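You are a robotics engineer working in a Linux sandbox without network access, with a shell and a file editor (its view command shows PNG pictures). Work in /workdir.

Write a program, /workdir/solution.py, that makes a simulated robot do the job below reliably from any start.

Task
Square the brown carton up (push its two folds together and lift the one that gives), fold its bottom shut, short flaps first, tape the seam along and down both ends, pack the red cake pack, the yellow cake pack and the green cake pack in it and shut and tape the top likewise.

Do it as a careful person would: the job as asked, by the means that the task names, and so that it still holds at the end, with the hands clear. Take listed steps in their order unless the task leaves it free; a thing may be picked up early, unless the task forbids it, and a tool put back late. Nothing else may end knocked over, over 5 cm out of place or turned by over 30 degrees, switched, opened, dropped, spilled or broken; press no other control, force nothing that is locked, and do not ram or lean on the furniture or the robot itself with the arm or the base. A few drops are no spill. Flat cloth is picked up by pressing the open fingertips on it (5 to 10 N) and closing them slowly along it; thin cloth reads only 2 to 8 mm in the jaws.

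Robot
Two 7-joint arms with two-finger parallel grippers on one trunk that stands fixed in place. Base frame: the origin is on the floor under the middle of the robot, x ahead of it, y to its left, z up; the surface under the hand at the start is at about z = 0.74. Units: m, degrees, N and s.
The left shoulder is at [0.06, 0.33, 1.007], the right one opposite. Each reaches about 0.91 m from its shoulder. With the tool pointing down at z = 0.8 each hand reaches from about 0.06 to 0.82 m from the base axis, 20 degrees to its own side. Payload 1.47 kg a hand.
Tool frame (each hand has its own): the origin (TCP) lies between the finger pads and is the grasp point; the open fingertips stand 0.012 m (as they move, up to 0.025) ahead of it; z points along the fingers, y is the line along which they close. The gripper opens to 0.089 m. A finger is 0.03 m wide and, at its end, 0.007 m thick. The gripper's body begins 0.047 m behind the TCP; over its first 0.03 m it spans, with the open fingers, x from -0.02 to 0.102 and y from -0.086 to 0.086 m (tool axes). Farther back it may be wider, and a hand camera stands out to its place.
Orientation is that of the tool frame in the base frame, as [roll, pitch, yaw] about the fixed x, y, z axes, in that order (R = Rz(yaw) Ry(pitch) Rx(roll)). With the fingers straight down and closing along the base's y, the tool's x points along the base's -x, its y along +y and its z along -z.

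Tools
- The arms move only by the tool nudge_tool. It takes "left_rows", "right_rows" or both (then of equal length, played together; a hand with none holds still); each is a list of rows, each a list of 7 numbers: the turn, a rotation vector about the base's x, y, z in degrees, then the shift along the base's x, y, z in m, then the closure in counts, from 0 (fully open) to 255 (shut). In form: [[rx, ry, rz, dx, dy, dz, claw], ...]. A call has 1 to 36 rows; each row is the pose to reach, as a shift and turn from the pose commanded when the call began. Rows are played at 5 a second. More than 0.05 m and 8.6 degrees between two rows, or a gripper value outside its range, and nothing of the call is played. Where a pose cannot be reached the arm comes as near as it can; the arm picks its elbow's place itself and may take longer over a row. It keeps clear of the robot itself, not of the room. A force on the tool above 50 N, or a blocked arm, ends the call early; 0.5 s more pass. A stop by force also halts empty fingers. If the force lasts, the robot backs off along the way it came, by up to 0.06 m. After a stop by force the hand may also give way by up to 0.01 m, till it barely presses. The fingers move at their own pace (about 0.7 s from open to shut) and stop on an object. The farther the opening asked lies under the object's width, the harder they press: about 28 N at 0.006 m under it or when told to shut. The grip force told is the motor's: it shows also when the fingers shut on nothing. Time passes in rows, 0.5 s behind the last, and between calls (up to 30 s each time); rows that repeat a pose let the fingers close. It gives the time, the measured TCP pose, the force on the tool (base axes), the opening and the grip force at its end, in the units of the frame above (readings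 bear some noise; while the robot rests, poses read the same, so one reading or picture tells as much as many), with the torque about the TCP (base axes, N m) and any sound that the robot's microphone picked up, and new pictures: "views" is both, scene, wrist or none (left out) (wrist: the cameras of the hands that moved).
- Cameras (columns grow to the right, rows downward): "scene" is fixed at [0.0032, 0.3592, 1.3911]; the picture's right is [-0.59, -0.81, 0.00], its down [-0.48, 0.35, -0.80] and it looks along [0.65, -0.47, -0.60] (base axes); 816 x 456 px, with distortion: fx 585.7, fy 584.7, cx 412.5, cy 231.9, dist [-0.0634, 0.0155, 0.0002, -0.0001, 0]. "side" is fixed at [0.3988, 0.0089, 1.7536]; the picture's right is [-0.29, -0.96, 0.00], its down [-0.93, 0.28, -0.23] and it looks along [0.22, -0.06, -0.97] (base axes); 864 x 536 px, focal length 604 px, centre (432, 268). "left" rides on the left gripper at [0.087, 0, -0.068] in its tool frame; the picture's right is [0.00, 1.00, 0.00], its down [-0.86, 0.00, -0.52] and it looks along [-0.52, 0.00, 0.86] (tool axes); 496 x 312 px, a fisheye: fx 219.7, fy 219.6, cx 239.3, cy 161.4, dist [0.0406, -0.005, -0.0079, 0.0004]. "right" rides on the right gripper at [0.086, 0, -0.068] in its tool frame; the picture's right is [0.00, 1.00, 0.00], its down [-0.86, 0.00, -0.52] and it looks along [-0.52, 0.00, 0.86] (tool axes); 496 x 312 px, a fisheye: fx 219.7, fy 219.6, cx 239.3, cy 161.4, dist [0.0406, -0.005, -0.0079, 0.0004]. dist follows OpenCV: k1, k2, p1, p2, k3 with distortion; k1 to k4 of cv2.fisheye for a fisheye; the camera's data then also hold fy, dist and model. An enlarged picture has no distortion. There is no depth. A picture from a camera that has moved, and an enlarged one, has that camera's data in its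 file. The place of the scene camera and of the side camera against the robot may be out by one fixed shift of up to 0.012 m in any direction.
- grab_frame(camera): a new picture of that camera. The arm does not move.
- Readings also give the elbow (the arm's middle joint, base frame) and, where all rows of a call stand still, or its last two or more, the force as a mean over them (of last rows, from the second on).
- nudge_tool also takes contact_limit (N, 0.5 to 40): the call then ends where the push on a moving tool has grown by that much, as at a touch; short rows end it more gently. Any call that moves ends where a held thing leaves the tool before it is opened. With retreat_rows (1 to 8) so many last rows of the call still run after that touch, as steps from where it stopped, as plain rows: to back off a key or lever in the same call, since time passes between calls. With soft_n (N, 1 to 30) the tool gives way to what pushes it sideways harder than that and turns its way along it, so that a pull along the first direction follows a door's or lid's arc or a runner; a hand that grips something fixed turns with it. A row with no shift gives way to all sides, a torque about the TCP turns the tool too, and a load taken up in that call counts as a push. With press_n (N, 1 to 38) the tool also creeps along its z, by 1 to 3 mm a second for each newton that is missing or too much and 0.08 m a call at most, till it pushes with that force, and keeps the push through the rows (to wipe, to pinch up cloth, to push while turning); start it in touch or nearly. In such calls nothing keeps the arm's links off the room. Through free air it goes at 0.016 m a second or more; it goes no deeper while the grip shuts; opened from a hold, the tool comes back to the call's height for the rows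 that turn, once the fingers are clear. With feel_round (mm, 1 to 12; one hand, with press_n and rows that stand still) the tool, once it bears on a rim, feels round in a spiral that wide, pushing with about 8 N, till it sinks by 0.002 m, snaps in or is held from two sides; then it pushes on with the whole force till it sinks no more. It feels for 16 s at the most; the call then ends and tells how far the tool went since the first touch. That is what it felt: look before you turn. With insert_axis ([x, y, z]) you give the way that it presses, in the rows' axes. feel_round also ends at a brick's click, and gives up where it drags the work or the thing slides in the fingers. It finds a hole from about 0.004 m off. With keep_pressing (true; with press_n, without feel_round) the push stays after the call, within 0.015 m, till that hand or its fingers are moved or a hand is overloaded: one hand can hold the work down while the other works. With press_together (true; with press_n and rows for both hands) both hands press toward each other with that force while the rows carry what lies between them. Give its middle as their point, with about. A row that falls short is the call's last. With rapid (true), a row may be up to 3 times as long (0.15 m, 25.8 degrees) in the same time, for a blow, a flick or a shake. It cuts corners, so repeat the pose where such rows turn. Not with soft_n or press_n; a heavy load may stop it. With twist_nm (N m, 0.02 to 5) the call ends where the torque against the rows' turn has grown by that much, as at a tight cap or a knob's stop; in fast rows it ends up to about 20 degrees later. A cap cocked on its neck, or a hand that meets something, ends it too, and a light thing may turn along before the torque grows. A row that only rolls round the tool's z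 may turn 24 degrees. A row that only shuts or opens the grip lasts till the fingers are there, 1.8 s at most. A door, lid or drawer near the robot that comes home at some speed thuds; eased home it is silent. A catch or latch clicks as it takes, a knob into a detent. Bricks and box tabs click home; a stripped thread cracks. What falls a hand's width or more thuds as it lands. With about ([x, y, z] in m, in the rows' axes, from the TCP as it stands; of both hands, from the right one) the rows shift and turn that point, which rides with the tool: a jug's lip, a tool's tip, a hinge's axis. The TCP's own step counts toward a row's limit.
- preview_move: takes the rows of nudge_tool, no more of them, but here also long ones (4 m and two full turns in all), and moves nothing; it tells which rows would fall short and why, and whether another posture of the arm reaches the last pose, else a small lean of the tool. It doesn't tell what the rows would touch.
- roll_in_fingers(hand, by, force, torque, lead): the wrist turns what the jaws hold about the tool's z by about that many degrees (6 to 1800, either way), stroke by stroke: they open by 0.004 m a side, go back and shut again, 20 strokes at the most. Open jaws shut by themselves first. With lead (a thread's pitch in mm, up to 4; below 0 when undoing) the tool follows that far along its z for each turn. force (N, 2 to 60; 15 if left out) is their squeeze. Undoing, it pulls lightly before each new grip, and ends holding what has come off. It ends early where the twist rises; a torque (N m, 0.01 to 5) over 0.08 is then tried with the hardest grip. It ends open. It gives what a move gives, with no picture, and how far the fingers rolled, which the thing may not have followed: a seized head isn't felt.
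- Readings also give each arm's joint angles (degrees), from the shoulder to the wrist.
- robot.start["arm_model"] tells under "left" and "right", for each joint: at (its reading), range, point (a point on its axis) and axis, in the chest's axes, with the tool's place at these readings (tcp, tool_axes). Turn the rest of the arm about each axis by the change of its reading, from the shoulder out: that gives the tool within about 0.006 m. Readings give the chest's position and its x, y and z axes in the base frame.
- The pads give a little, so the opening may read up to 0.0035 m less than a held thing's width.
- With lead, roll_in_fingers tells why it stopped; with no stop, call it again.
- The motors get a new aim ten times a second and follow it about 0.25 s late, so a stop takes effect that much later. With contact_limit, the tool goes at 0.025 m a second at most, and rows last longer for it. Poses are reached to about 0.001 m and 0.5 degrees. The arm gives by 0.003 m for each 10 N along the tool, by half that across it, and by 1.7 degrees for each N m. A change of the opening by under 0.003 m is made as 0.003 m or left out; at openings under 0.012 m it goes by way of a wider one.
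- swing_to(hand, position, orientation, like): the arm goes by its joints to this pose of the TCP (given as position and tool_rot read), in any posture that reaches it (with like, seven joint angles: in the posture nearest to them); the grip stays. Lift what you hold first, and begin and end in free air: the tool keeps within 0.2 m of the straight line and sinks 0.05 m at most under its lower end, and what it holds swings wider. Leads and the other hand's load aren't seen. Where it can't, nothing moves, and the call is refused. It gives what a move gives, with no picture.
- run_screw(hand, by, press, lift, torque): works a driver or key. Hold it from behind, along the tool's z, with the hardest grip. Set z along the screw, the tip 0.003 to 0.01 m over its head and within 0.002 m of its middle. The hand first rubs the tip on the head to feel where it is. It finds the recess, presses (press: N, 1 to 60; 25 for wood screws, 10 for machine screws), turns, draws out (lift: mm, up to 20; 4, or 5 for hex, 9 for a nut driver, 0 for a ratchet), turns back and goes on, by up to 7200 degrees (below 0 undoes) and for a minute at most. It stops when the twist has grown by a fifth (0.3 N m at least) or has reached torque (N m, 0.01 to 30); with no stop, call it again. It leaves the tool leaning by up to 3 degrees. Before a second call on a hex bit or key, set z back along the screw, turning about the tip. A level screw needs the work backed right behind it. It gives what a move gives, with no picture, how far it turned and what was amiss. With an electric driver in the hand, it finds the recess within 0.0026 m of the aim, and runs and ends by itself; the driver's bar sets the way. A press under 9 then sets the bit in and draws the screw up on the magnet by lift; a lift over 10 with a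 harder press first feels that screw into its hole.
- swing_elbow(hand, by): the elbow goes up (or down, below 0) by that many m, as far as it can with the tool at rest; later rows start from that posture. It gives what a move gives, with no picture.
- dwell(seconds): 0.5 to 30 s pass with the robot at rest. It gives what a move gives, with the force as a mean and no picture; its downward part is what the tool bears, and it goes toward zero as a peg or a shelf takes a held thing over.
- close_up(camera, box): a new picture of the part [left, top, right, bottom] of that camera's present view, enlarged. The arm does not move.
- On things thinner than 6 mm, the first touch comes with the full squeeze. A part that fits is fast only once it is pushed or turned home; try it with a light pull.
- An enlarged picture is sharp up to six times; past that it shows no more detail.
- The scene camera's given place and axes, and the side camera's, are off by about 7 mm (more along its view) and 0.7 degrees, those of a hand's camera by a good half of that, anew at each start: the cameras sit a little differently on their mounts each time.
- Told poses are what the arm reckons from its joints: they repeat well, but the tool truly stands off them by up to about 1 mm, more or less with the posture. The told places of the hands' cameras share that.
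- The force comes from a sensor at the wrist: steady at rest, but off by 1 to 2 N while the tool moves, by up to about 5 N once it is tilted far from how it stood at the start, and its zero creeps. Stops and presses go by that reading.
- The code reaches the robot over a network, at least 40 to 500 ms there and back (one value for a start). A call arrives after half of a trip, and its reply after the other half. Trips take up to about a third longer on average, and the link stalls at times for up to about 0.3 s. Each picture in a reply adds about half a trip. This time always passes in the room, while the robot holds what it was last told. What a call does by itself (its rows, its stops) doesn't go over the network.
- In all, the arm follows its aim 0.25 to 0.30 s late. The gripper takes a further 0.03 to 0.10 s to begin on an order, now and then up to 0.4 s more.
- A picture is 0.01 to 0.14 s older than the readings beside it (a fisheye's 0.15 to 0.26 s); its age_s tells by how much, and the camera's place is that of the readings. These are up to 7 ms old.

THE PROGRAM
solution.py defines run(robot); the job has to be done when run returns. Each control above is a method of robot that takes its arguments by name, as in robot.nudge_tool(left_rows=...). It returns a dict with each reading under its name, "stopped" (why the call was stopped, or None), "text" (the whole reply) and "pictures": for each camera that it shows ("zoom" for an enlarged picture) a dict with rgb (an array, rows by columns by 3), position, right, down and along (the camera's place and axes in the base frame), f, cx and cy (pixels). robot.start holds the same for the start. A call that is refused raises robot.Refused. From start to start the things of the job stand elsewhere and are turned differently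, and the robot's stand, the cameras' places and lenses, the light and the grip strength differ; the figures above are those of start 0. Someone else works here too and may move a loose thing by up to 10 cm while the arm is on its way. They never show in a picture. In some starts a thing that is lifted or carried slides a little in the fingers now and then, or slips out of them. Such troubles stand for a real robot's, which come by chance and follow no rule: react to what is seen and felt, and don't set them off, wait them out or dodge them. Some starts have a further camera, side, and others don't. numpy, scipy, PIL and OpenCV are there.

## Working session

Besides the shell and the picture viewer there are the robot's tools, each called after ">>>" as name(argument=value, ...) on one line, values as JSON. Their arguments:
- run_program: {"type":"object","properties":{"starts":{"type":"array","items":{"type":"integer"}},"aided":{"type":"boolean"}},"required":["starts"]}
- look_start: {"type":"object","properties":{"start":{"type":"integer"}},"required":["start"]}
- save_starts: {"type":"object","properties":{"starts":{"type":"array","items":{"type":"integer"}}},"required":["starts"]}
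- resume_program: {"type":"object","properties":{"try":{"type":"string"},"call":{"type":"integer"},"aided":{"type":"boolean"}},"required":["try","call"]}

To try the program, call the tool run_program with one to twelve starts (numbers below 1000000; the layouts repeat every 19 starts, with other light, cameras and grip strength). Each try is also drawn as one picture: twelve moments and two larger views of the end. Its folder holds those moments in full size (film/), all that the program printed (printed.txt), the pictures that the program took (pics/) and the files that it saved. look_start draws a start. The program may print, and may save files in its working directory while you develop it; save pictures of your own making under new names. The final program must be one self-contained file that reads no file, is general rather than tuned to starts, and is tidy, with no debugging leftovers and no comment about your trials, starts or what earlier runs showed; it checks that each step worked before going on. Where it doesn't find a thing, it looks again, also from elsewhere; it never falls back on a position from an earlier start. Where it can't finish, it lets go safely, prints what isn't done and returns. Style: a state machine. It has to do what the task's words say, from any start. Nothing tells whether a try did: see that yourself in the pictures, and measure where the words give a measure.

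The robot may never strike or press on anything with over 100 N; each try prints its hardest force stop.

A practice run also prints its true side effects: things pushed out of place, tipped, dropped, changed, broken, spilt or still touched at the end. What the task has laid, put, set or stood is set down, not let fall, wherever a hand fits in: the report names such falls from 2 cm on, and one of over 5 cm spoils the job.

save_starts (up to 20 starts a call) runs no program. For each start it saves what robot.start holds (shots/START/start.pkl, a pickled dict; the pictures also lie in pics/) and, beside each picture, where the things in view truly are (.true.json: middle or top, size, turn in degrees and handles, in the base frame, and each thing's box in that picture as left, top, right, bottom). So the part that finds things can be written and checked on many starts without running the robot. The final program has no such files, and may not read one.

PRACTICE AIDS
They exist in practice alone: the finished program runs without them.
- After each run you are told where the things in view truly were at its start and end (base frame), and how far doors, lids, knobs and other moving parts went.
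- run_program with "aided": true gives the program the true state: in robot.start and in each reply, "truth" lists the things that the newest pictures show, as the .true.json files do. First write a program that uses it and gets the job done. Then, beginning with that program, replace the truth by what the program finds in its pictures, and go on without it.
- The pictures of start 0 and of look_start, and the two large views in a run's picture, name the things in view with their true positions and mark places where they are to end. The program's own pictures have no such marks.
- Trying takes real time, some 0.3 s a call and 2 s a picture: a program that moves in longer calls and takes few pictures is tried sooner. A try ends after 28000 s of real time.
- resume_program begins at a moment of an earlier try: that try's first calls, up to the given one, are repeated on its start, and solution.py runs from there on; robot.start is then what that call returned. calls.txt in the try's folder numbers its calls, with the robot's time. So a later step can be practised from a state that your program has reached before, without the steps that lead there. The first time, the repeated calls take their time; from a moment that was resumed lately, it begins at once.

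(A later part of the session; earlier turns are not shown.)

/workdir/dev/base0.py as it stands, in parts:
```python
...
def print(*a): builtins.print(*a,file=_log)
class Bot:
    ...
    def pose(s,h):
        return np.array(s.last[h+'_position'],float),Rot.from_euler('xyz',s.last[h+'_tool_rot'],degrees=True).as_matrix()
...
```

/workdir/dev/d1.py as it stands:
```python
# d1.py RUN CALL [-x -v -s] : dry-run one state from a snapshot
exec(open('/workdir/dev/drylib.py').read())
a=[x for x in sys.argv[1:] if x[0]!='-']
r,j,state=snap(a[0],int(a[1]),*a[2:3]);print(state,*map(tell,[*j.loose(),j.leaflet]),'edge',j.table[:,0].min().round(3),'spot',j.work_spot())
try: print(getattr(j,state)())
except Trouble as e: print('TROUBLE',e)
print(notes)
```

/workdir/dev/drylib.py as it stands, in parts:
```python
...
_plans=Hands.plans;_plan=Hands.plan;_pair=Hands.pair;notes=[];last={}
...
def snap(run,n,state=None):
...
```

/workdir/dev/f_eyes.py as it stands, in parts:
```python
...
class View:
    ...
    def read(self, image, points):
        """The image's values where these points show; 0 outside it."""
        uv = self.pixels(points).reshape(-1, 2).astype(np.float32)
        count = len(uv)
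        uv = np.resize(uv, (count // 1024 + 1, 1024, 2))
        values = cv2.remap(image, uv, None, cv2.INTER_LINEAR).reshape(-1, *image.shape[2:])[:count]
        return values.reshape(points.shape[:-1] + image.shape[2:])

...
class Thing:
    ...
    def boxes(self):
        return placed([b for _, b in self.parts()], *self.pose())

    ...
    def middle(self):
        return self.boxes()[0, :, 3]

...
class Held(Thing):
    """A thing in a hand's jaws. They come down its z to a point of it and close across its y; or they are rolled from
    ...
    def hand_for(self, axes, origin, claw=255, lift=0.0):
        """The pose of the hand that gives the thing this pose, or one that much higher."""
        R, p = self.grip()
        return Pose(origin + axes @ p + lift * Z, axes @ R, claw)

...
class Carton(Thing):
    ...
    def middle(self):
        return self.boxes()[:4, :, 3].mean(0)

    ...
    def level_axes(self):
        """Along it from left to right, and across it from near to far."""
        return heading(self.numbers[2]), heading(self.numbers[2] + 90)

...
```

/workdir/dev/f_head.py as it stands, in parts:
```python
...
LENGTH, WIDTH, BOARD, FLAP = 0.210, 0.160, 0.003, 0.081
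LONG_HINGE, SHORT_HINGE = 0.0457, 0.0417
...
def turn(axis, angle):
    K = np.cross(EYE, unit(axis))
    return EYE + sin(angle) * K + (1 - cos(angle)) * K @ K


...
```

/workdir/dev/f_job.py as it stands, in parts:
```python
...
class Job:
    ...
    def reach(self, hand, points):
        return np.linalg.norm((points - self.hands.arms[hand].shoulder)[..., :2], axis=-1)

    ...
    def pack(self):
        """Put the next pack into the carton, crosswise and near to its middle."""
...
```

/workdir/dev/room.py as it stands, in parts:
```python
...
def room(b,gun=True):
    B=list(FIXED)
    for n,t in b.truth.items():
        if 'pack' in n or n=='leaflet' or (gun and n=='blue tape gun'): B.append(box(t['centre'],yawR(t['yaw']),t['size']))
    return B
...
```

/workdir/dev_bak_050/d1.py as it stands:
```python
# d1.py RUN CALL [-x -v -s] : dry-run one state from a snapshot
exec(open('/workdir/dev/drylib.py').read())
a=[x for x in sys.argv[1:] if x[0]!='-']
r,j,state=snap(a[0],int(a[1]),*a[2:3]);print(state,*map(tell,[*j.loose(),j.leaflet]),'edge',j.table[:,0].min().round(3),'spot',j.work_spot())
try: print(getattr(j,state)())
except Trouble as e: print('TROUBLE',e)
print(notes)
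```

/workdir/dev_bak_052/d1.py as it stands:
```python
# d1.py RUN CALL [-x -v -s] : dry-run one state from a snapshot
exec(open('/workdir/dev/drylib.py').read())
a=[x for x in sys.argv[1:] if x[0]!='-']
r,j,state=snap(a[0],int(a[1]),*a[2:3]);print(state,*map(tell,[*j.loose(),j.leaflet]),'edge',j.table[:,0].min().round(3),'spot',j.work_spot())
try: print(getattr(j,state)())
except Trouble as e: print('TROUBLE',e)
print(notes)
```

```bash
cd /workdir; cat > lf.sh <<'E'
#!/bin/bash
# lf.sh RUN FROM_REGEX TO_REGEX : compact log
awk "/$2/,/$3/" /workdir/runs/$1*/log.txt | sed 's/ nudge//; s/the commanded pose.*//; s/ O\[[^]]*\]//; s/ up \[[^]]*\] tilt 0.0//; s/hand out of reach, approached as far as the arm can//' | cut -c1-${W:-190}
E
chmod +x lf.sh; ./lf.sh 056_start33 "== tape call 234" "\[256\]" | grep -v "fit [ryg]"; echo; ./lf.sh 056_start22 "== pack call 381" "== pack call 507" | grep "==\|plan\|fit r\|true" | sed 's/C\[.*red/red/' | cut -c1-150 | head -50
```

```text
== tape call 234 t=389 cpu=67
   true [236] C[ 0.579 -0.136  0.866] yaw -71.4 th 88.7 bb=53 fb=53 ft=2 lb=88 rb=88 red[0.542, 0.239, 0.759]-134 yellow[0.683, 0.209, 0.759]-100 green[0.881, 0.217, 0.759]-105 blue[0.673, -
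   feel [-0.004  0.003  0.537  0.002] q0.65/78
    plan left (0.08, -55, 60, 180) [0.5 1.5 1.5 1.5] [-27.  64.  73.  80.   1.  66. -88.]
    plan left (0.075, 45, 1) [1.5 0.5 1.5 1.5] [ -42.   44.   90.  117.  -60.   27. -163.]
      [240] swing right [-29.  41. -12. 110. -87. -46.  42.] -> [ -45.   39.   19.   83. -135.  -40.  -15.] 4.2s gaps 0.034 0.298 GOT [ -43.   38.   15.   84. -130.  -41.  -19.]
      [241] swing right [ -43.   38.   15.   84. -130.  -41.  -19.] -> [ -53.   28.   50.   93. -157.  -25.  -60.] 1.9s gaps 0.028 0.222 GOT [ -52.   27.   46.   94. -152.  -26.  -64.]
      refused swing_to right: it found no way there; nothing moved
      [246] swing right [-123.  -31.  101.  105. -111.  -46. -116.] -> [-156.  -40.  114.   68. -106.  -74.  -70.] 3.4s gaps 0.041 0.151 GOT [-155.  -42.  110.   68. -103.  -76.  -71.]
   true [248] C[ 0.579 -0.136  0.866] yaw -71.4 up [ 0. -1.  0.] tilt 0.1 th 88.7 bb=53 bt=2 fb=53 ft=2 lb=88 rb=88 red[0.542, 0.239, 0.759]-134 yellow[0.683, 0.209, 0.759]-100 green[0.881, 
   fit Carton[ 0.58  -0.137][-71.6  94.5  86.9  87.   52.2  62.6] q0.62/100
tape: the carton has moved
== recover call 248 t=410 cpu=70
      [249] t=413 L[ 0.519 -0.064  1.052] F[0.1 0.1 0.4] w0.0888 g0 R[ 0.654 -0.32   1.175] F[-0.1  0.1 -4.3] w0.0219 g28 right =row 9 (row 9: joint 1, 6 at its end (1 is at the shoulder); s
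      [250] t=414 L[ 0.519 -0.064  1.053] F[-0.1  0.1  0.4] w0.0888 g0 R[ 0.653 -0.319  1.177] F[ 0.3  0.5 -3.9] w0.0219 g28 right =row 1 (row 1: joint 1, 6 at its end (1 is at the shoulder)
      [251] t=415 L[ 0.519 -0.064  1.053] F[-0.1  0.1  0.3] w0.0888 g0 R[ 0.652 -0.32   1.179] F[ 0.2  0.2 -4.1] w0.0219 g28 right =row 1 (row 1: joint 1, 6 at its end (1 is at the shoulder)
      [252] t=416 L[ 0.519 -0.064  1.053] F[0.  0.3 0.4] w0.0888 g0 R[ 0.652 -0.319  1.181] F[ 0.2  0.5 -4.5] w0.0219 g28 right =row 1 (row 1: joint 1, 6 at its end (1 is at the shoulder); s
      [253] t=416 L[ 0.519 -0.064  1.053] F[0.1 0.2 0.1] w0.0888 g0 R[ 0.651 -0.319  1.182] F[ 0.1  0.3 -4.3] w0.0219 g28 right =row 1 (row 1: joint 1, 6 at its end (1 is at the shoulder); s
      [254] t=417 L[ 0.518 -0.064  1.054] F[0.1 0.1 0.1] w0.0888 g0 R[ 0.651 -0.319  1.183] F[ 0.4  0.6 -4.3] w0.0219 g28 right =row 1 (row 1: joint 1, 6 at its end (1 is at the shoulder); s
      [255] t=418 L[ 0.518 -0.064  1.055] F[0.1 0.2 0.2] w0.0888 g0 R[ 0.65  -0.319  1.185] F[ 0.   0.3 -4.3] w0.0219 g28 right =row 1 (row 1: joint 1, 6 at its end (1 is at the shoulder); s
      [256] t=419 L[ 0.518 -0.064  1.055] F[0.1 0.3 0. ] w0.0888 g0 R[ 0.649 -0.319  1.187] F[ 0.6  0.6 -4.2] w0.0219 g28 right =row 1 (row 1: joint 1, 6 at its end (1 is at the shoulder); s

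== pack call 381 t=626 cpu=91
   true [385] red[0.727, -0.096, 0.759]-128 yellow[0.441, 0.086, 0.759]-161 green[0.712, 0.081, 0.759]-76
   fit red[   0.726   -0.095 -127.456] q0.67/25
    plan left (1, 24, 0.012) [0.4 1.5 1.5 1.4] [ 76.  39. -37.  72.   0.  66.  68.]
    plan left (300, -45) [0.7 1.5 1.5 1.5] [ 46.  50. -25.  76.  77.  36. -83.]
   true [395] red[0.727, -0.096, 0.759]-128 yellow[0.441, 0.086, 0.759]-161 green[0.712, 0.081, 0.759]-76
   fit red[   0.728   -0.098 -127.592] q0.82/17
   true [410] red[0.706, -0.058, 0.759]-132 yellow[0.441, 0.086, 0.759]-161 green[0.712, 0.081, 0.759]-76
   fit red[   0.706   -0.058 -131.336] q0.86/30
== pack call 410 t=675 cpu=100
   true [414] red[0.706, -0.058, 0.759]-132 yellow[0.441, 0.086, 0.759]-161 green[0.712, 0.081, 0.759]-76
   fit red[   0.706   -0.058 -132.435] q0.87/40
    plan left (1, 24, 0.012) [0.4 1.5 1.5 1.4] [ 76.  39. -37.  72.   0.  66.  68.]
    plan left (120, 30) [0.7 1.5 1.5 1.5] [ 58.  55. -50.  74.  72.  54. 111.]
   true [418] red[0.706, -0.058, 0.759]-132 yellow[0.441, 0.086, 0.759]-161 green[0.712, 0.081, 0.759]-76
   fit red[   0.708   -0.057 -131.702] q0.71/33
   true [430] red[0.686, -0.032, 0.759]-155 yellow[0.441, 0.086, 0.759]-161 green[0.711, 0.086, 0.759]-74
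   fit red[   0.606    0.192 -132.435] q0.00/46
   true [434] red[0.686, -0.032, 0.759]-155 yellow[0.441, 0.086, 0.759]-161 green[0.711, 0.086, 0.759]-74
   fit red[   0.687   -0.033 -154.815] q0.81/26
== pack call 434 t=718 cpu=113
   true [437] red[0.686, -0.032, 0.759]-155 yellow[0.441, 0.086, 0.759]-161 green[0.711, 0.086, 0.759]-74
   fit red[   0.685   -0.032 -155.087] q0.87/34
    plan left (1, 24, 0.012) [0.4 1.5 1.5 1.4] [ 76.  39. -37.  72.   0.  66.  68.]
    plan left (90, 30) [0.9 1.5 1.1 1.5] [ 47.  56. -46.  66.  70.  73.  84.]
   true [441] red[0.686, -0.032, 0.759]-155 yellow[0.441, 0.086, 0.759]-161 green[0.711, 0.086, 0.759]-74
   fit red[   0.686   -0.032 -153.951] q0.82/33
   true [452] red[0.672, -0.006, 0.759]-168 yellow[0.441, 0.086, 0.759]-161 green[0.709, 0.1, 0.759]-77
   fit red[   0.672   -0.005 -165.693] q0.87/34
== pack call 452 t=751 cpu=123
   true [456] red[0.672, -0.006, 0.759]-168 yellow[0.441, 0.086, 0.759]-161 green[0.709, 0.1, 0.759]-77
   fit red[   0.672   -0.006 -167.882] q0.89/40
    plan left (1, 24, 0.012) [0.4 1.5 1.5 1.4] [ 76.  39. -37.  72.   0.  66.  68.]
    plan left (90, 30) [0.9 1.5 1.5 1.5] [ 46.  50. -42.  75.  65.  70.  80.]
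   true [461] red[0.672, -0.006, 0.759]-168 yellow[0.441, 0.086, 0.759]-161 green[0.709, 0.1, 0.759]-77
   fit red[   0.672   -0.006 -166.966] q0.78/32
   true [471] red[0.669, 0.002, 0.759]-170 yellow[0.441, 0.086, 0.759]-161 green[0.708, 0.107, 0.759]-78
   fit red[   0.634    0.01  -213.755] q0.21/37
   true [478] red[0.669, 0.002, 0.759]-170 yellow[0.441, 0.086, 0.759]-161 green[0.708, 0.107, 0.759]-78
   fit red[   0.668    0.004 -170.142] q0.86/32
== pack call 478 t=798 cpu=135
   true [481] red[0.669, 0.002, 0.759]-170 yellow[0.441, 0.086, 0.759]-161 green[0.708, 0.107, 0.759]-78
   fit red[   0.668    0.003 -169.763] q0.84/32
    plan left (1, 24, 0.012) [0.4 1.5 1.5 1.4] [ 76.  39. -37.  72.   0.  66.  68.]
    plan left (270, -30) [1.  1.5 1.5 1.5] [ 41.  45. -33.  78.  59.  65. -99.]
   true [488] red[0.669, 0.002, 0.759]-170 yellow[0.441, 0.086, 0.759]-161 green[0.708, 0.107, 0.759]-78
   fit red[   0.668   -0.001 -169.677] q0.88/37
   true [502] red[0.668, 0.006, 0.759]-171 yellow[0.441, 0.086, 0.759]-161 green[0.708, 0.111, 0.759]-79
   fit red[   0.689    0.023 -142.785] q0.32/26
   true [507] red[0.668, 0.006, 0.759]-171 yellow[0.441, 0.086, 0.759]-161 green[0.708, 0.111, 0.759]-79
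```

```bash
cd /workdir; export OMP_NUM_THREADS=1; python3 dev/d1.py 056_start37 424 pack -x -v | cut -c1-260; ./lf.sh 056_start37 "== make_room call 30" "== square" | grep "==\|fit [rC]" | head -20; ./lf.sh 056_start37 "== spread_flaps call 390" "== recover" | grep "==\|fit C" 
```

```text
pack Carton[ 0.57 -0.17][-67.3  88.3  -0.9   0.7 -23.6 -24.2] q0.82/347 red[   0.55    0.06 -114.79] q0.94/265 yellow[   0.75    0.03 -161.2 ] q0.89/40 green[   0.69    0.2  -113.51] q0.75/68 Gun[ 0.68 -0.54][-7.05  0.    0.    0.  ] q0.80/95 Leaflet[  0.89  -
     l:pack.<lambda>
       ? (1, 24, -0.012) -4.91 k0 ik [-118.  -64.  139.   25.   14.   87.   68.]
       ? (1, 24, 0) -7.45 k0 ik [-121.  -65.  144.   24.   10.   87.   68.]
       ? (1, 24, 0.012) -10.00 k0 ik [-124.  -66.  150.   20.    6.   88.   68.]
TROUBLE the left arm has no clear way for the next move
['l:pack.<lambda> NONE']
== make_room call 30 t=36 cpu=14
   fit Carton[ 0.614 -0.202][-72.6   2.    0.    0.    0.    0. ] q0.95/142
   fit red[   0.548    0.059 -114.286] q0.89/41
== make_room call 51 t=76 cpu=19
== bring_carton call 51 t=76 cpu=19
   fit Carton[ 0.613 -0.193][-73.5   2.    0.    0.    0.    0. ] q0.90/57
   fit red[   0.547    0.057 -114.483] q0.88/38
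   fit Carton[ 0.582 -0.175][-79.9   2.    0.    0.    0.    0. ] q0.89/337
== bring_carton call 69 t=104 cpu=26
   fit Carton[ 0.578 -0.175][-78.6   2.    0.    0.    0.    0. ] q0.86/64
   fit red[   0.547    0.057 -115.102] q0.88/38
   fit Carton[ 0.576 -0.172][-83.3   2.    0.    0.    0.    0. ] q0.90/352
== bring_carton call 84 t=128 cpu=31
== square call 84 t=128 cpu=31
== spread_flaps call 390 t=672 cpu=94
   fit Carton[ 0.581 -0.17 ][-73.2  88.6  -0.7  -0.5   1.2   0.4] q0.84/262
   fit Carton[ 0.582 -0.171][-72.5  89.   -1.2  -0.9   1.   -1.5] q0.89/154
== spread_flaps call 412 t=711 cpu=102
   fit Carton[ 0.574 -0.171][-67.6  88.   -1.2  -0.4 -23.5 -25.1] q0.84/401
== check_packs call 419 t=719 cpu=107
   fit Carton[ 0.575 -0.17 ][-67.3  88.3  -0.9   0.7 -23.6 -24.2] q0.82/347
== pack call 424 t=728 cpu=112
   fit Carton[ 0.575 -0.17 ][-67.8  88.5  -0.9  -0.8 -23.2 -24.2] q0.84/185
== recover call 428 t=738 cpu=115
```

```bash
cd /workdir; sed -n '/^class Thing/,/^class Leaflet\|^class Gun/p' dev/f_eyes.py | head -215; ./lf.sh 056_start33 "== take_gun call 210" "== tape" | grep "fit C"; ./lf.sh 056_start36 "== check_tape call 687" "== end" | grep "==\|fit C\|true" | cut -c1-150
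```

```text
class Thing:
    """A model made of boxes, each with its kind of colour. Its numbers begin with x, y and yaw."""
    name, spread, tolerance = 'thing', np.array([0.05, 0.05, 20]), 0.007
    yaws, period, least_seen, least_quality = np.arange(-180, 0, 6), 180, 25, 0.55

    def __init__(self, *numbers):
        self.numbers = np.array(numbers, float)
        self.quality = self.seen = 0
        self.kinds = np.array([kind for kind, _ in self.parts()])
        self.marks = np.array([[i, axis, *np.insert(signs, axis, (2 * k + 1) / count - 1)]
                               for i, (kind, b) in enumerate(self.parts()) if kind
                               for axis, count in enumerate(np.rint(b[:, 4] / 0.006).astype(int))
                               for signs in itertools.product((-1.0, 1.0), repeat=2) for k in range(count)])

    def parts(self):
        """Kinds and boxes, in its own frame. The boxes of a kind make one outline, in the colour that is its first word.

        A box without a kind only hides what is behind it."""
        raise NotImplementedError

    def pattern(self):
        """What it shows from above: kinds of colour, heights, rectangles in its own frame, and weights."""
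        raise NotImplementedError

    def pose(self):
        return turn(Z, self.numbers[2]), np.array([*self.numbers[:2], TABLE])

    def boxes(self):
        return placed([b for _, b in self.parts()], *self.pose())

    def bulk(self):
        """The boxes to keep clear of."""
        return self.boxes()

    def middle(self):
        return self.boxes()[0, :, 3]

    def found(self):
        return self.quality > self.least_quality and self.seen >= self.least_seen

    def merit(self):
        return self.quality ** 2 * self.seen ** 0.5

    def looks_right(self, views):
        """Whether the outline that was found is this thing's and not another's."""
        return True

    def shapes(self):
        """Other shapes that it may have taken."""
        return []

    def apart_from(self, other):
        x, y, yaw = self.numbers[:3] - other.numbers[:3]
        return np.hypot(x, y) > self.tolerance or abs(yaw) > 6

    def become(self, other):
        vars(self).update(vars(other))

    def mark_points(self, boxes, which):
        """Places along the boxes' edges, and the directions of those edges."""
        marks = self.marks[which]
        b = boxes[marks[:, 0].astype(int)]
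        return (b[:, :, 3] + np.einsum('nij,nj->ni', b[:, :, :3], marks[:, 2:] * b[:, :, 4]),
                b[np.arange(len(b)), :, marks[:, 1].astype(int)])

    def sight(self, view, others, reach):
        """Which marks lie on an outline found in the view, the planes through the camera in which it was found,
        and how many marks should show."""
        boxes, (eye, axes) = self.boxes(), view.pose()
        chosen, planes, due = [np.zeros(0, int)], [np.zeros((0, 3))], 0
        for kind in sorted(set(self.kinds) - {''}):
            which = np.flatnonzero(self.kinds[self.marks[:, 0].astype(int)] == kind)
            points, along = self.mark_points(boxes, which)
            across = np.cross(along, unit(points - eye))
            slanted, across = np.linalg.norm(across, axis=1) > 0.3, unit(across + 1e-9)
            hits = np.isfinite([first_hit(eye, unit(points + s * across - eye), boxes[self.kinds == kind])
                                for s in (-0.006, -0.0015, 0.0015, 0.006)])
            side = (np.array([1, 1, -1, -1]) @ hits / 2).astype(int) * slanted
            which, points, along, outward = (a[side != 0] for a in (which, points, along, across * side[:, None]))
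            hiding = [*others, *boxes[self.kinds != kind]]
            clear = np.all([first_hit(eye, unit(points + s * outward - eye), hiding) > np.linalg.norm(points - eye, axis=1) - 0.006
                            for s in (-0.004, 0.004)], axis=0)
            if clear.any():
                offset, found, shows = view.edges(kind.split()[0], points, outward, reach)
                chosen.append(which[found & clear])
                planes.append((unit(np.cross(along, points + offset[:, None] * outward - eye)) @ axes)[found & clear])
                due += (shows & clear).sum()
        return np.concatenate(chosen), np.concatenate(planes), due


def adjust(things, views, others, reaches=(20, 12, 6, 3, 3), cameras=()):
    """Change the numbers of the things, and of the cameras, till the outlines lie on the edges in the views."""
    owners = [*things, *cameras]
    first, spread = (np.concatenate([getattr(o, name) for o in owners]) for name in ('numbers', 'spread'))
    cuts = np.cumsum([len(o.numbers) for o in owners])[:-1]

    def misses(change):
        for owner, numbers in zip(owners, np.split(first + change * spread, cuts)):
            owner.numbers = numbers
        poses, found = [v.pose() for v in views], []
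        for thing, sights in zip(things, sightings):
            boxes, parts = thing.boxes(), []
            for view, (eye, axes), (which, planes, _) in zip(views, poses, sights):
                lines = thing.mark_points(boxes, which)[0] - eye
                parts.append((lines @ axes * planes).sum(1) / view.grain(lines))
            found.append(np.concatenate(parts))
        return found

    change, one = np.zeros(len(first)), np.eye(len(first))
    for reach in reaches:
        sightings = [[t.sight(v, [*others, *(b for u in things if u is not t for b in u.boxes())], reach) for v in views]
                     for t in things]
        miss = np.concatenate(misses(change))
        slope = np.array([np.concatenate(misses(change + 0.01 * e)) - miss for e in one]) / 0.01
        step = 0 * change
        for scale in (1, 0.5, 0.3, 0.2, 0.2):
            weighted = slope * 0.5 / (1 + ((miss + step @ slope) / (scale * reach)) ** 2)
            step = np.linalg.solve(weighted @ slope.T + one, -weighted @ miss - change)
        change = change + step
        left = misses(change)
    for thing, sights, miss in zip(things, sightings, left):
        thing.seen = sum(due for _, _, due in sights)
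        thing.quality = (np.abs(miss) < 1.5).sum() / (thing.seen + 5)


def locate(thing, views, others, table, reach):
    """A copy of the thing, fitted where it was or wherever else within reach of there it fits better."""
    was, fits = thing.numbers, []
    for x, y, yaw in [was[:3], *Plan(views).candidates(thing, table, reach)]:
        fit = copy.copy(thing)
        fit.numbers = guess = np.array([x, y, was[2] + wrap(yaw - was[2], thing.period), *was[3:]])
        adjust([fit], views, others)
        stayed = all(abs(drift) < most for drift, most in zip(fit.numbers - guess, (0.1, 0.1, 35, 30)))
        fit.quality *= stayed and fit.looks_right(views)
        fits.append(fit)
    return max(fits, key=Thing.merit)


class Pack(Thing):
    """A cake pack, lying on a face or on a long side, on the table or on the carton's floor."""

    def __init__(self, colour, x, y, yaw, size=PACK):
        self.colour, self.name, self.size, self.floor = colour, colour + ' pack', size, 0.0
        super().__init__(x, y, yaw)

    def parts(self):
        return [('pack', box([0, 0, self.size[2] / 2], EYE, self.size))]

    def pose(self):
        return turn(Z, self.numbers[2]), np.array([*self.numbers[:2], TABLE + self.floor])

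    def shapes(self):
        return [Pack(self.colour, *self.numbers, self.size[[0, 2, 1]])]

    def balls(self):
        return np.array([(s, 0, self.size[2] / 2, 0.034) for s in (-0.042, 0, 0.042)])

    def looks_right(self, views):
        b, spots = self.boxes()[0], np.array(list(itertools.product(np.linspace(-0.8, 0.8, 7), (-0.6, 0, 0.6), [1])))
        top = b[:, 3] + (spots * b[:, 4]) @ b[:, :3].T
        shown = {colour: sum(v.read(v.kinds[colour] * v.free, top).sum() for v in views) for colour in PACKS}
        return shown[self.colour] == max(shown.values()) > 2

    def pattern(self):
        (u, v), top = self.size[:2] / 2, self.floor + self.size[2]
        return [(self.colour, top, (-u, u, -v, v), 1), (self.colour, self.floor, (-u, u, -v, v), 0.5),
                ('pack', top, (-u, u, -v, v), 0.5),
                (self.colour, top, (-u - 0.03, u + 0.03, -v - 0.03, v + 0.03), -0.5)]


class Gun(Thing):
   fit Carton[ 0.578 -0.136][-71.2  90.8  87.   87.   52.7  50.7] q0.81/331
   fit Carton[ 0.569 -0.149][-59.3  93.   87.   87.   52.7  59.4] q0.72/81
== check_tape call 687 t=1305 cpu=159
   true [699, 700] C[ 0.519 -0.127  0.787] yaw -67.7 up [ 0.  1. -0.] tilt 0.1 th 89.3 bt=90 fb=90 ft=90 lb=90 lt=90 rb=90 rt=90 red[0.549, -0.198, 0.
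   fit Carton[ 0.52  -0.129][-67.6  89.5  90.   90.   70.5  92.7] q0.80/308
== recover call 700 t=1325 cpu=160
== take_stock call 700 t=1325 cpu=160
   true [704, 705] C[ 0.519 -0.127  0.787] yaw -67.7 up [ 0.  1. -0.] tilt 0.1 th 89.3 bt=90 fb=90 ft=90 lb=90 lt=90 rb=90 rt=90 red[0.549, -0.198, 0.
   fit Carton[ 0.519 -0.127][-68.2  88.6  89.3  90.6  97.3  91. ] q0.87/329
== check_tape call 705 t=1332 cpu=166
   true [709, 710] C[ 0.519 -0.127  0.787] yaw -67.7 up [ 0.  1. -0.] tilt 0.1 th 89.3 bt=90 fb=90 ft=90 lb=90 lt=90 rb=90 rt=90 red[0.549, -0.198, 0.
   fit Carton[ 0.519 -0.127][-67.7  88.6  88.4  90.8 101.1  90.9] q0.91/298
== end call 710 t=1342 cpu=167 Carton[ 0.519 -0.127][-67.7  88.6  88.4  90.8 101.1  90.9] q0.91/298 red[ 0.551 -0.198 23.63 ] q0.83/47 yellow[ 0.489 -
```

```bash
cd /workdir; export OMP_NUM_THREADS=1; W=150 ./lf.sh 056_start21 "== tape call 209" "\[243\]" | grep -v "fit [ryg]\|true\|swing"; cat > dev/d11.py <<'E'
exec(open('/workdir/dev/drylib.py').read())
r,j,state=snap('056_start37',424,'pack');H=j.hands;pack=j.packs[0];j.leaflet.numbers[0]=1.5
for p in j.packs: p.numbers[:2]=2,2
hand=sys.argv[1]
for x in (.5,.54,.58,.6):
  for y in (-.08,-.11,-.14,-.17):
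    out=[]
    for yaw in (-62,-72):
      for s in (-.018,.018):
        c=j.carton;c.numbers[:3]=x,y,yaw
        floor = c.middle() + s * c.level_axes()[0] - (SHORT_HINGE - BOARD / 2) * Z
        W=_plans(H,hand,itertools.product((-1, 1), (12, 18, 24), (0, -0.012, 0.012)),lambda side,pitch,offset:[Held(pack,hand,[offset, 0, pack.size[2] - 0.003], pitch).hand_for(turn(Z, yaw + side * 90), floor, 66, z) for z in (0.2, 0.13, 0.07, 0.012, 0)],j.room(c,pack),[c.boxes()]*5)
        out.append('c%.1f r%4.1f'%(W[0].margins[0],W[0].margins[2]) if W else '    -     ')
    print(x,y,'%.3f'%j.reach(hand,c.middle()),' | '.join(out),flush=True)
E
python3 dev/d11.py left
```

```text
== tape call 209 t=373 cpu=57
   feel [0.001 0.002 0.533 0.002] q0.85/80
    plan left (0.03, -40, 60, 180) [0.5 1.5 1.5 1.5] [-33.  53.  76. 104.  12.  46. -89.]
    plan left (0.075, 45, 1) [1.5 1.5 1.5 1.5] [ -87.  -22.  103.  109. -107.  -54.  -86.]
   fit Carton[ 0.465 -0.141][-69.8  93.   87.   87.   54.6  53. ] q0.91/93
   feel [0.001 0.002 0.319 0.002] q0.81/80
      [225] t=400 L[ 0.43  -0.053  0.944] F[-1.5 -0.6  7.4] w0.0564 g0 
      [226] t=402 L[ 0.43  -0.053  0.939] F[-1.4 -0.4  9.8] w0.0557 g0 
      [227] t=403 L[ 0.431 -0.053  0.938] F[-2.7  2.2 19.3] w0.0572 g4 
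      [228] t=406 R[ 0.513 -0.278  1.077] F[-0.1  0.1 -3.9] w0.0220 g23 
      [229] t=407 R[ 0.511 -0.273  1.077] F[-0.1  0.1 -3.6] w0.0220 g23 
      [230] t=408 R[ 0.51  -0.27   1.077] F[ 0.7 -2.5 -3.8] w0.0220 g23 
      [231] t=408 R[ 0.509 -0.266  1.078] F[ 1.5 -4.3 -3.6] w0.0220 g23 
      [232] t=409 R[ 0.508 -0.264  1.077] F[ 1.4 -5.4 -3.2] w0.0224 g22 
      [233] t=410 R[ 0.507 -0.262  1.078] F[ 2.  -5.9 -4.3] w0.0224 g22 
      [234] t=412 R[ 0.508 -0.262  1.124] F[ 1.3 -5.1 -3.9] w0.0224 g23 heard=rip
      [235] t=414 R[ 0.507 -0.261  1.124] F[ 1.7 -5.8 -3.4] w0.0228 g23 
      [236] t=416 R[ 0.505 -0.257  1.147] F[-0.1  0.3 -3.8] w0.0220 g23 
      [237] t=417 R[ 0.505 -0.258  1.144] F[ 0.   0.3 -3.9] w0.0220 g22 
      [238] t=418 R[ 0.505 -0.258  1.142] F[-0.1  0.2 -3.5] w0.0220 g23 
      [239] t=419 R[ 0.505 -0.257  1.141] F[-0.2  0.1 -3.4] w0.0220 g23 
      [240] t=420 R[ 0.505 -0.259  1.14 ] F[-0.1  0.6 -1.2] w0.0220 g22 
      [241] t=421 R[ 0.505 -0.258  1.14 ] F[0.3 0.4 1.7] w0.0220 g23 heard=rip
      [242] t=422 R[ 0.505 -0.258  1.14 ] F[ 0.1 -0.1  4.2] w0.0220 g23 
      [243] t=424 R[ 0.483 -0.201  1.142] F[ 0.7 -0.7  4.1] w0.0220 g23 heard=rip
0.5 -0.08 0.603 c0.5 r 1.5 | c0.5 r 1.5 | c0.5 r 1.5 | c0.5 r 1.5
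0.5 -0.11 0.624 c0.5 r 1.5 | c0.5 r 1.5 | c0.5 r 1.5 | c0.5 r 1.5
0.5 -0.14 0.646 c0.5 r 1.5 | c0.5 r 1.1 | c0.5 r 1.5 | c0.5 r 1.5
0.5 -0.17 0.668 c0.5 r 1.4 | c0.5 r 0.5 | c0.5 r 1.5 | c0.5 r 1.0
0.54 -0.08 0.633 c0.5 r 1.5 | c0.5 r 1.5 | c0.5 r 1.5 | c0.5 r 1.5
0.54 -0.11 0.653 c0.5 r 1.5 | c0.5 r 1.1 | c0.5 r 1.5 | c0.5 r 1.5
0.54 -0.14 0.674 c0.5 r 1.4 | c0.5 r 0.6 | c0.5 r 1.5 | c0.5 r 1.0
0.54 -0.17 0.695 c0.5 r 0.9 | c0.5 r 0.0 | c0.5 r 1.2 | c0.5 r 0.4
0.58 -0.08 0.664 c0.5 r 1.5 | c0.5 r 1.1 | c0.5 r 1.5 | c0.5 r 1.4
0.58 -0.11 0.683 c0.5 r 1.4 | c0.5 r 0.5 | c0.5 r 1.5 | c0.5 r 0.9
0.58 -0.14 0.703 c0.5 r 0.8 | c0.5 r 0.0 | c0.5 r 1.2 | c0.5 r 0.4
0.58 -0.17 0.723 c0.5 r 0.3 |     -      | c0.5 r 0.6 | c-0.2 r 0.0
0.6 -0.08 0.680 c0.5 r 1.5 | c0.5 r 0.7 | c0.5 r 1.5 | c0.5 r 1.1
0.6 -0.11 0.698 c0.5 r 1.0 | c0.5 r 0.2 | c0.5 r 1.4 | c0.5 r 0.6
0.6 -0.14 0.718 c0.5 r 0.5 |     -      | c0.5 r 0.9 | c0.5 r 0.1
0.6 -0.17 0.738 c0.2 r 0.0 |     -      | c0.5 r 0.3 |     -     
```

```bash
cd /workdir; wc -l dev/f_*.py
```

```text
   106 dev/f_arm.py
   132 dev/f_dbg.py
   561 dev/f_eyes.py
   337 dev/f_hands.py
   142 dev/f_head.py
  1053 dev/f_job.py
  2331 total
```

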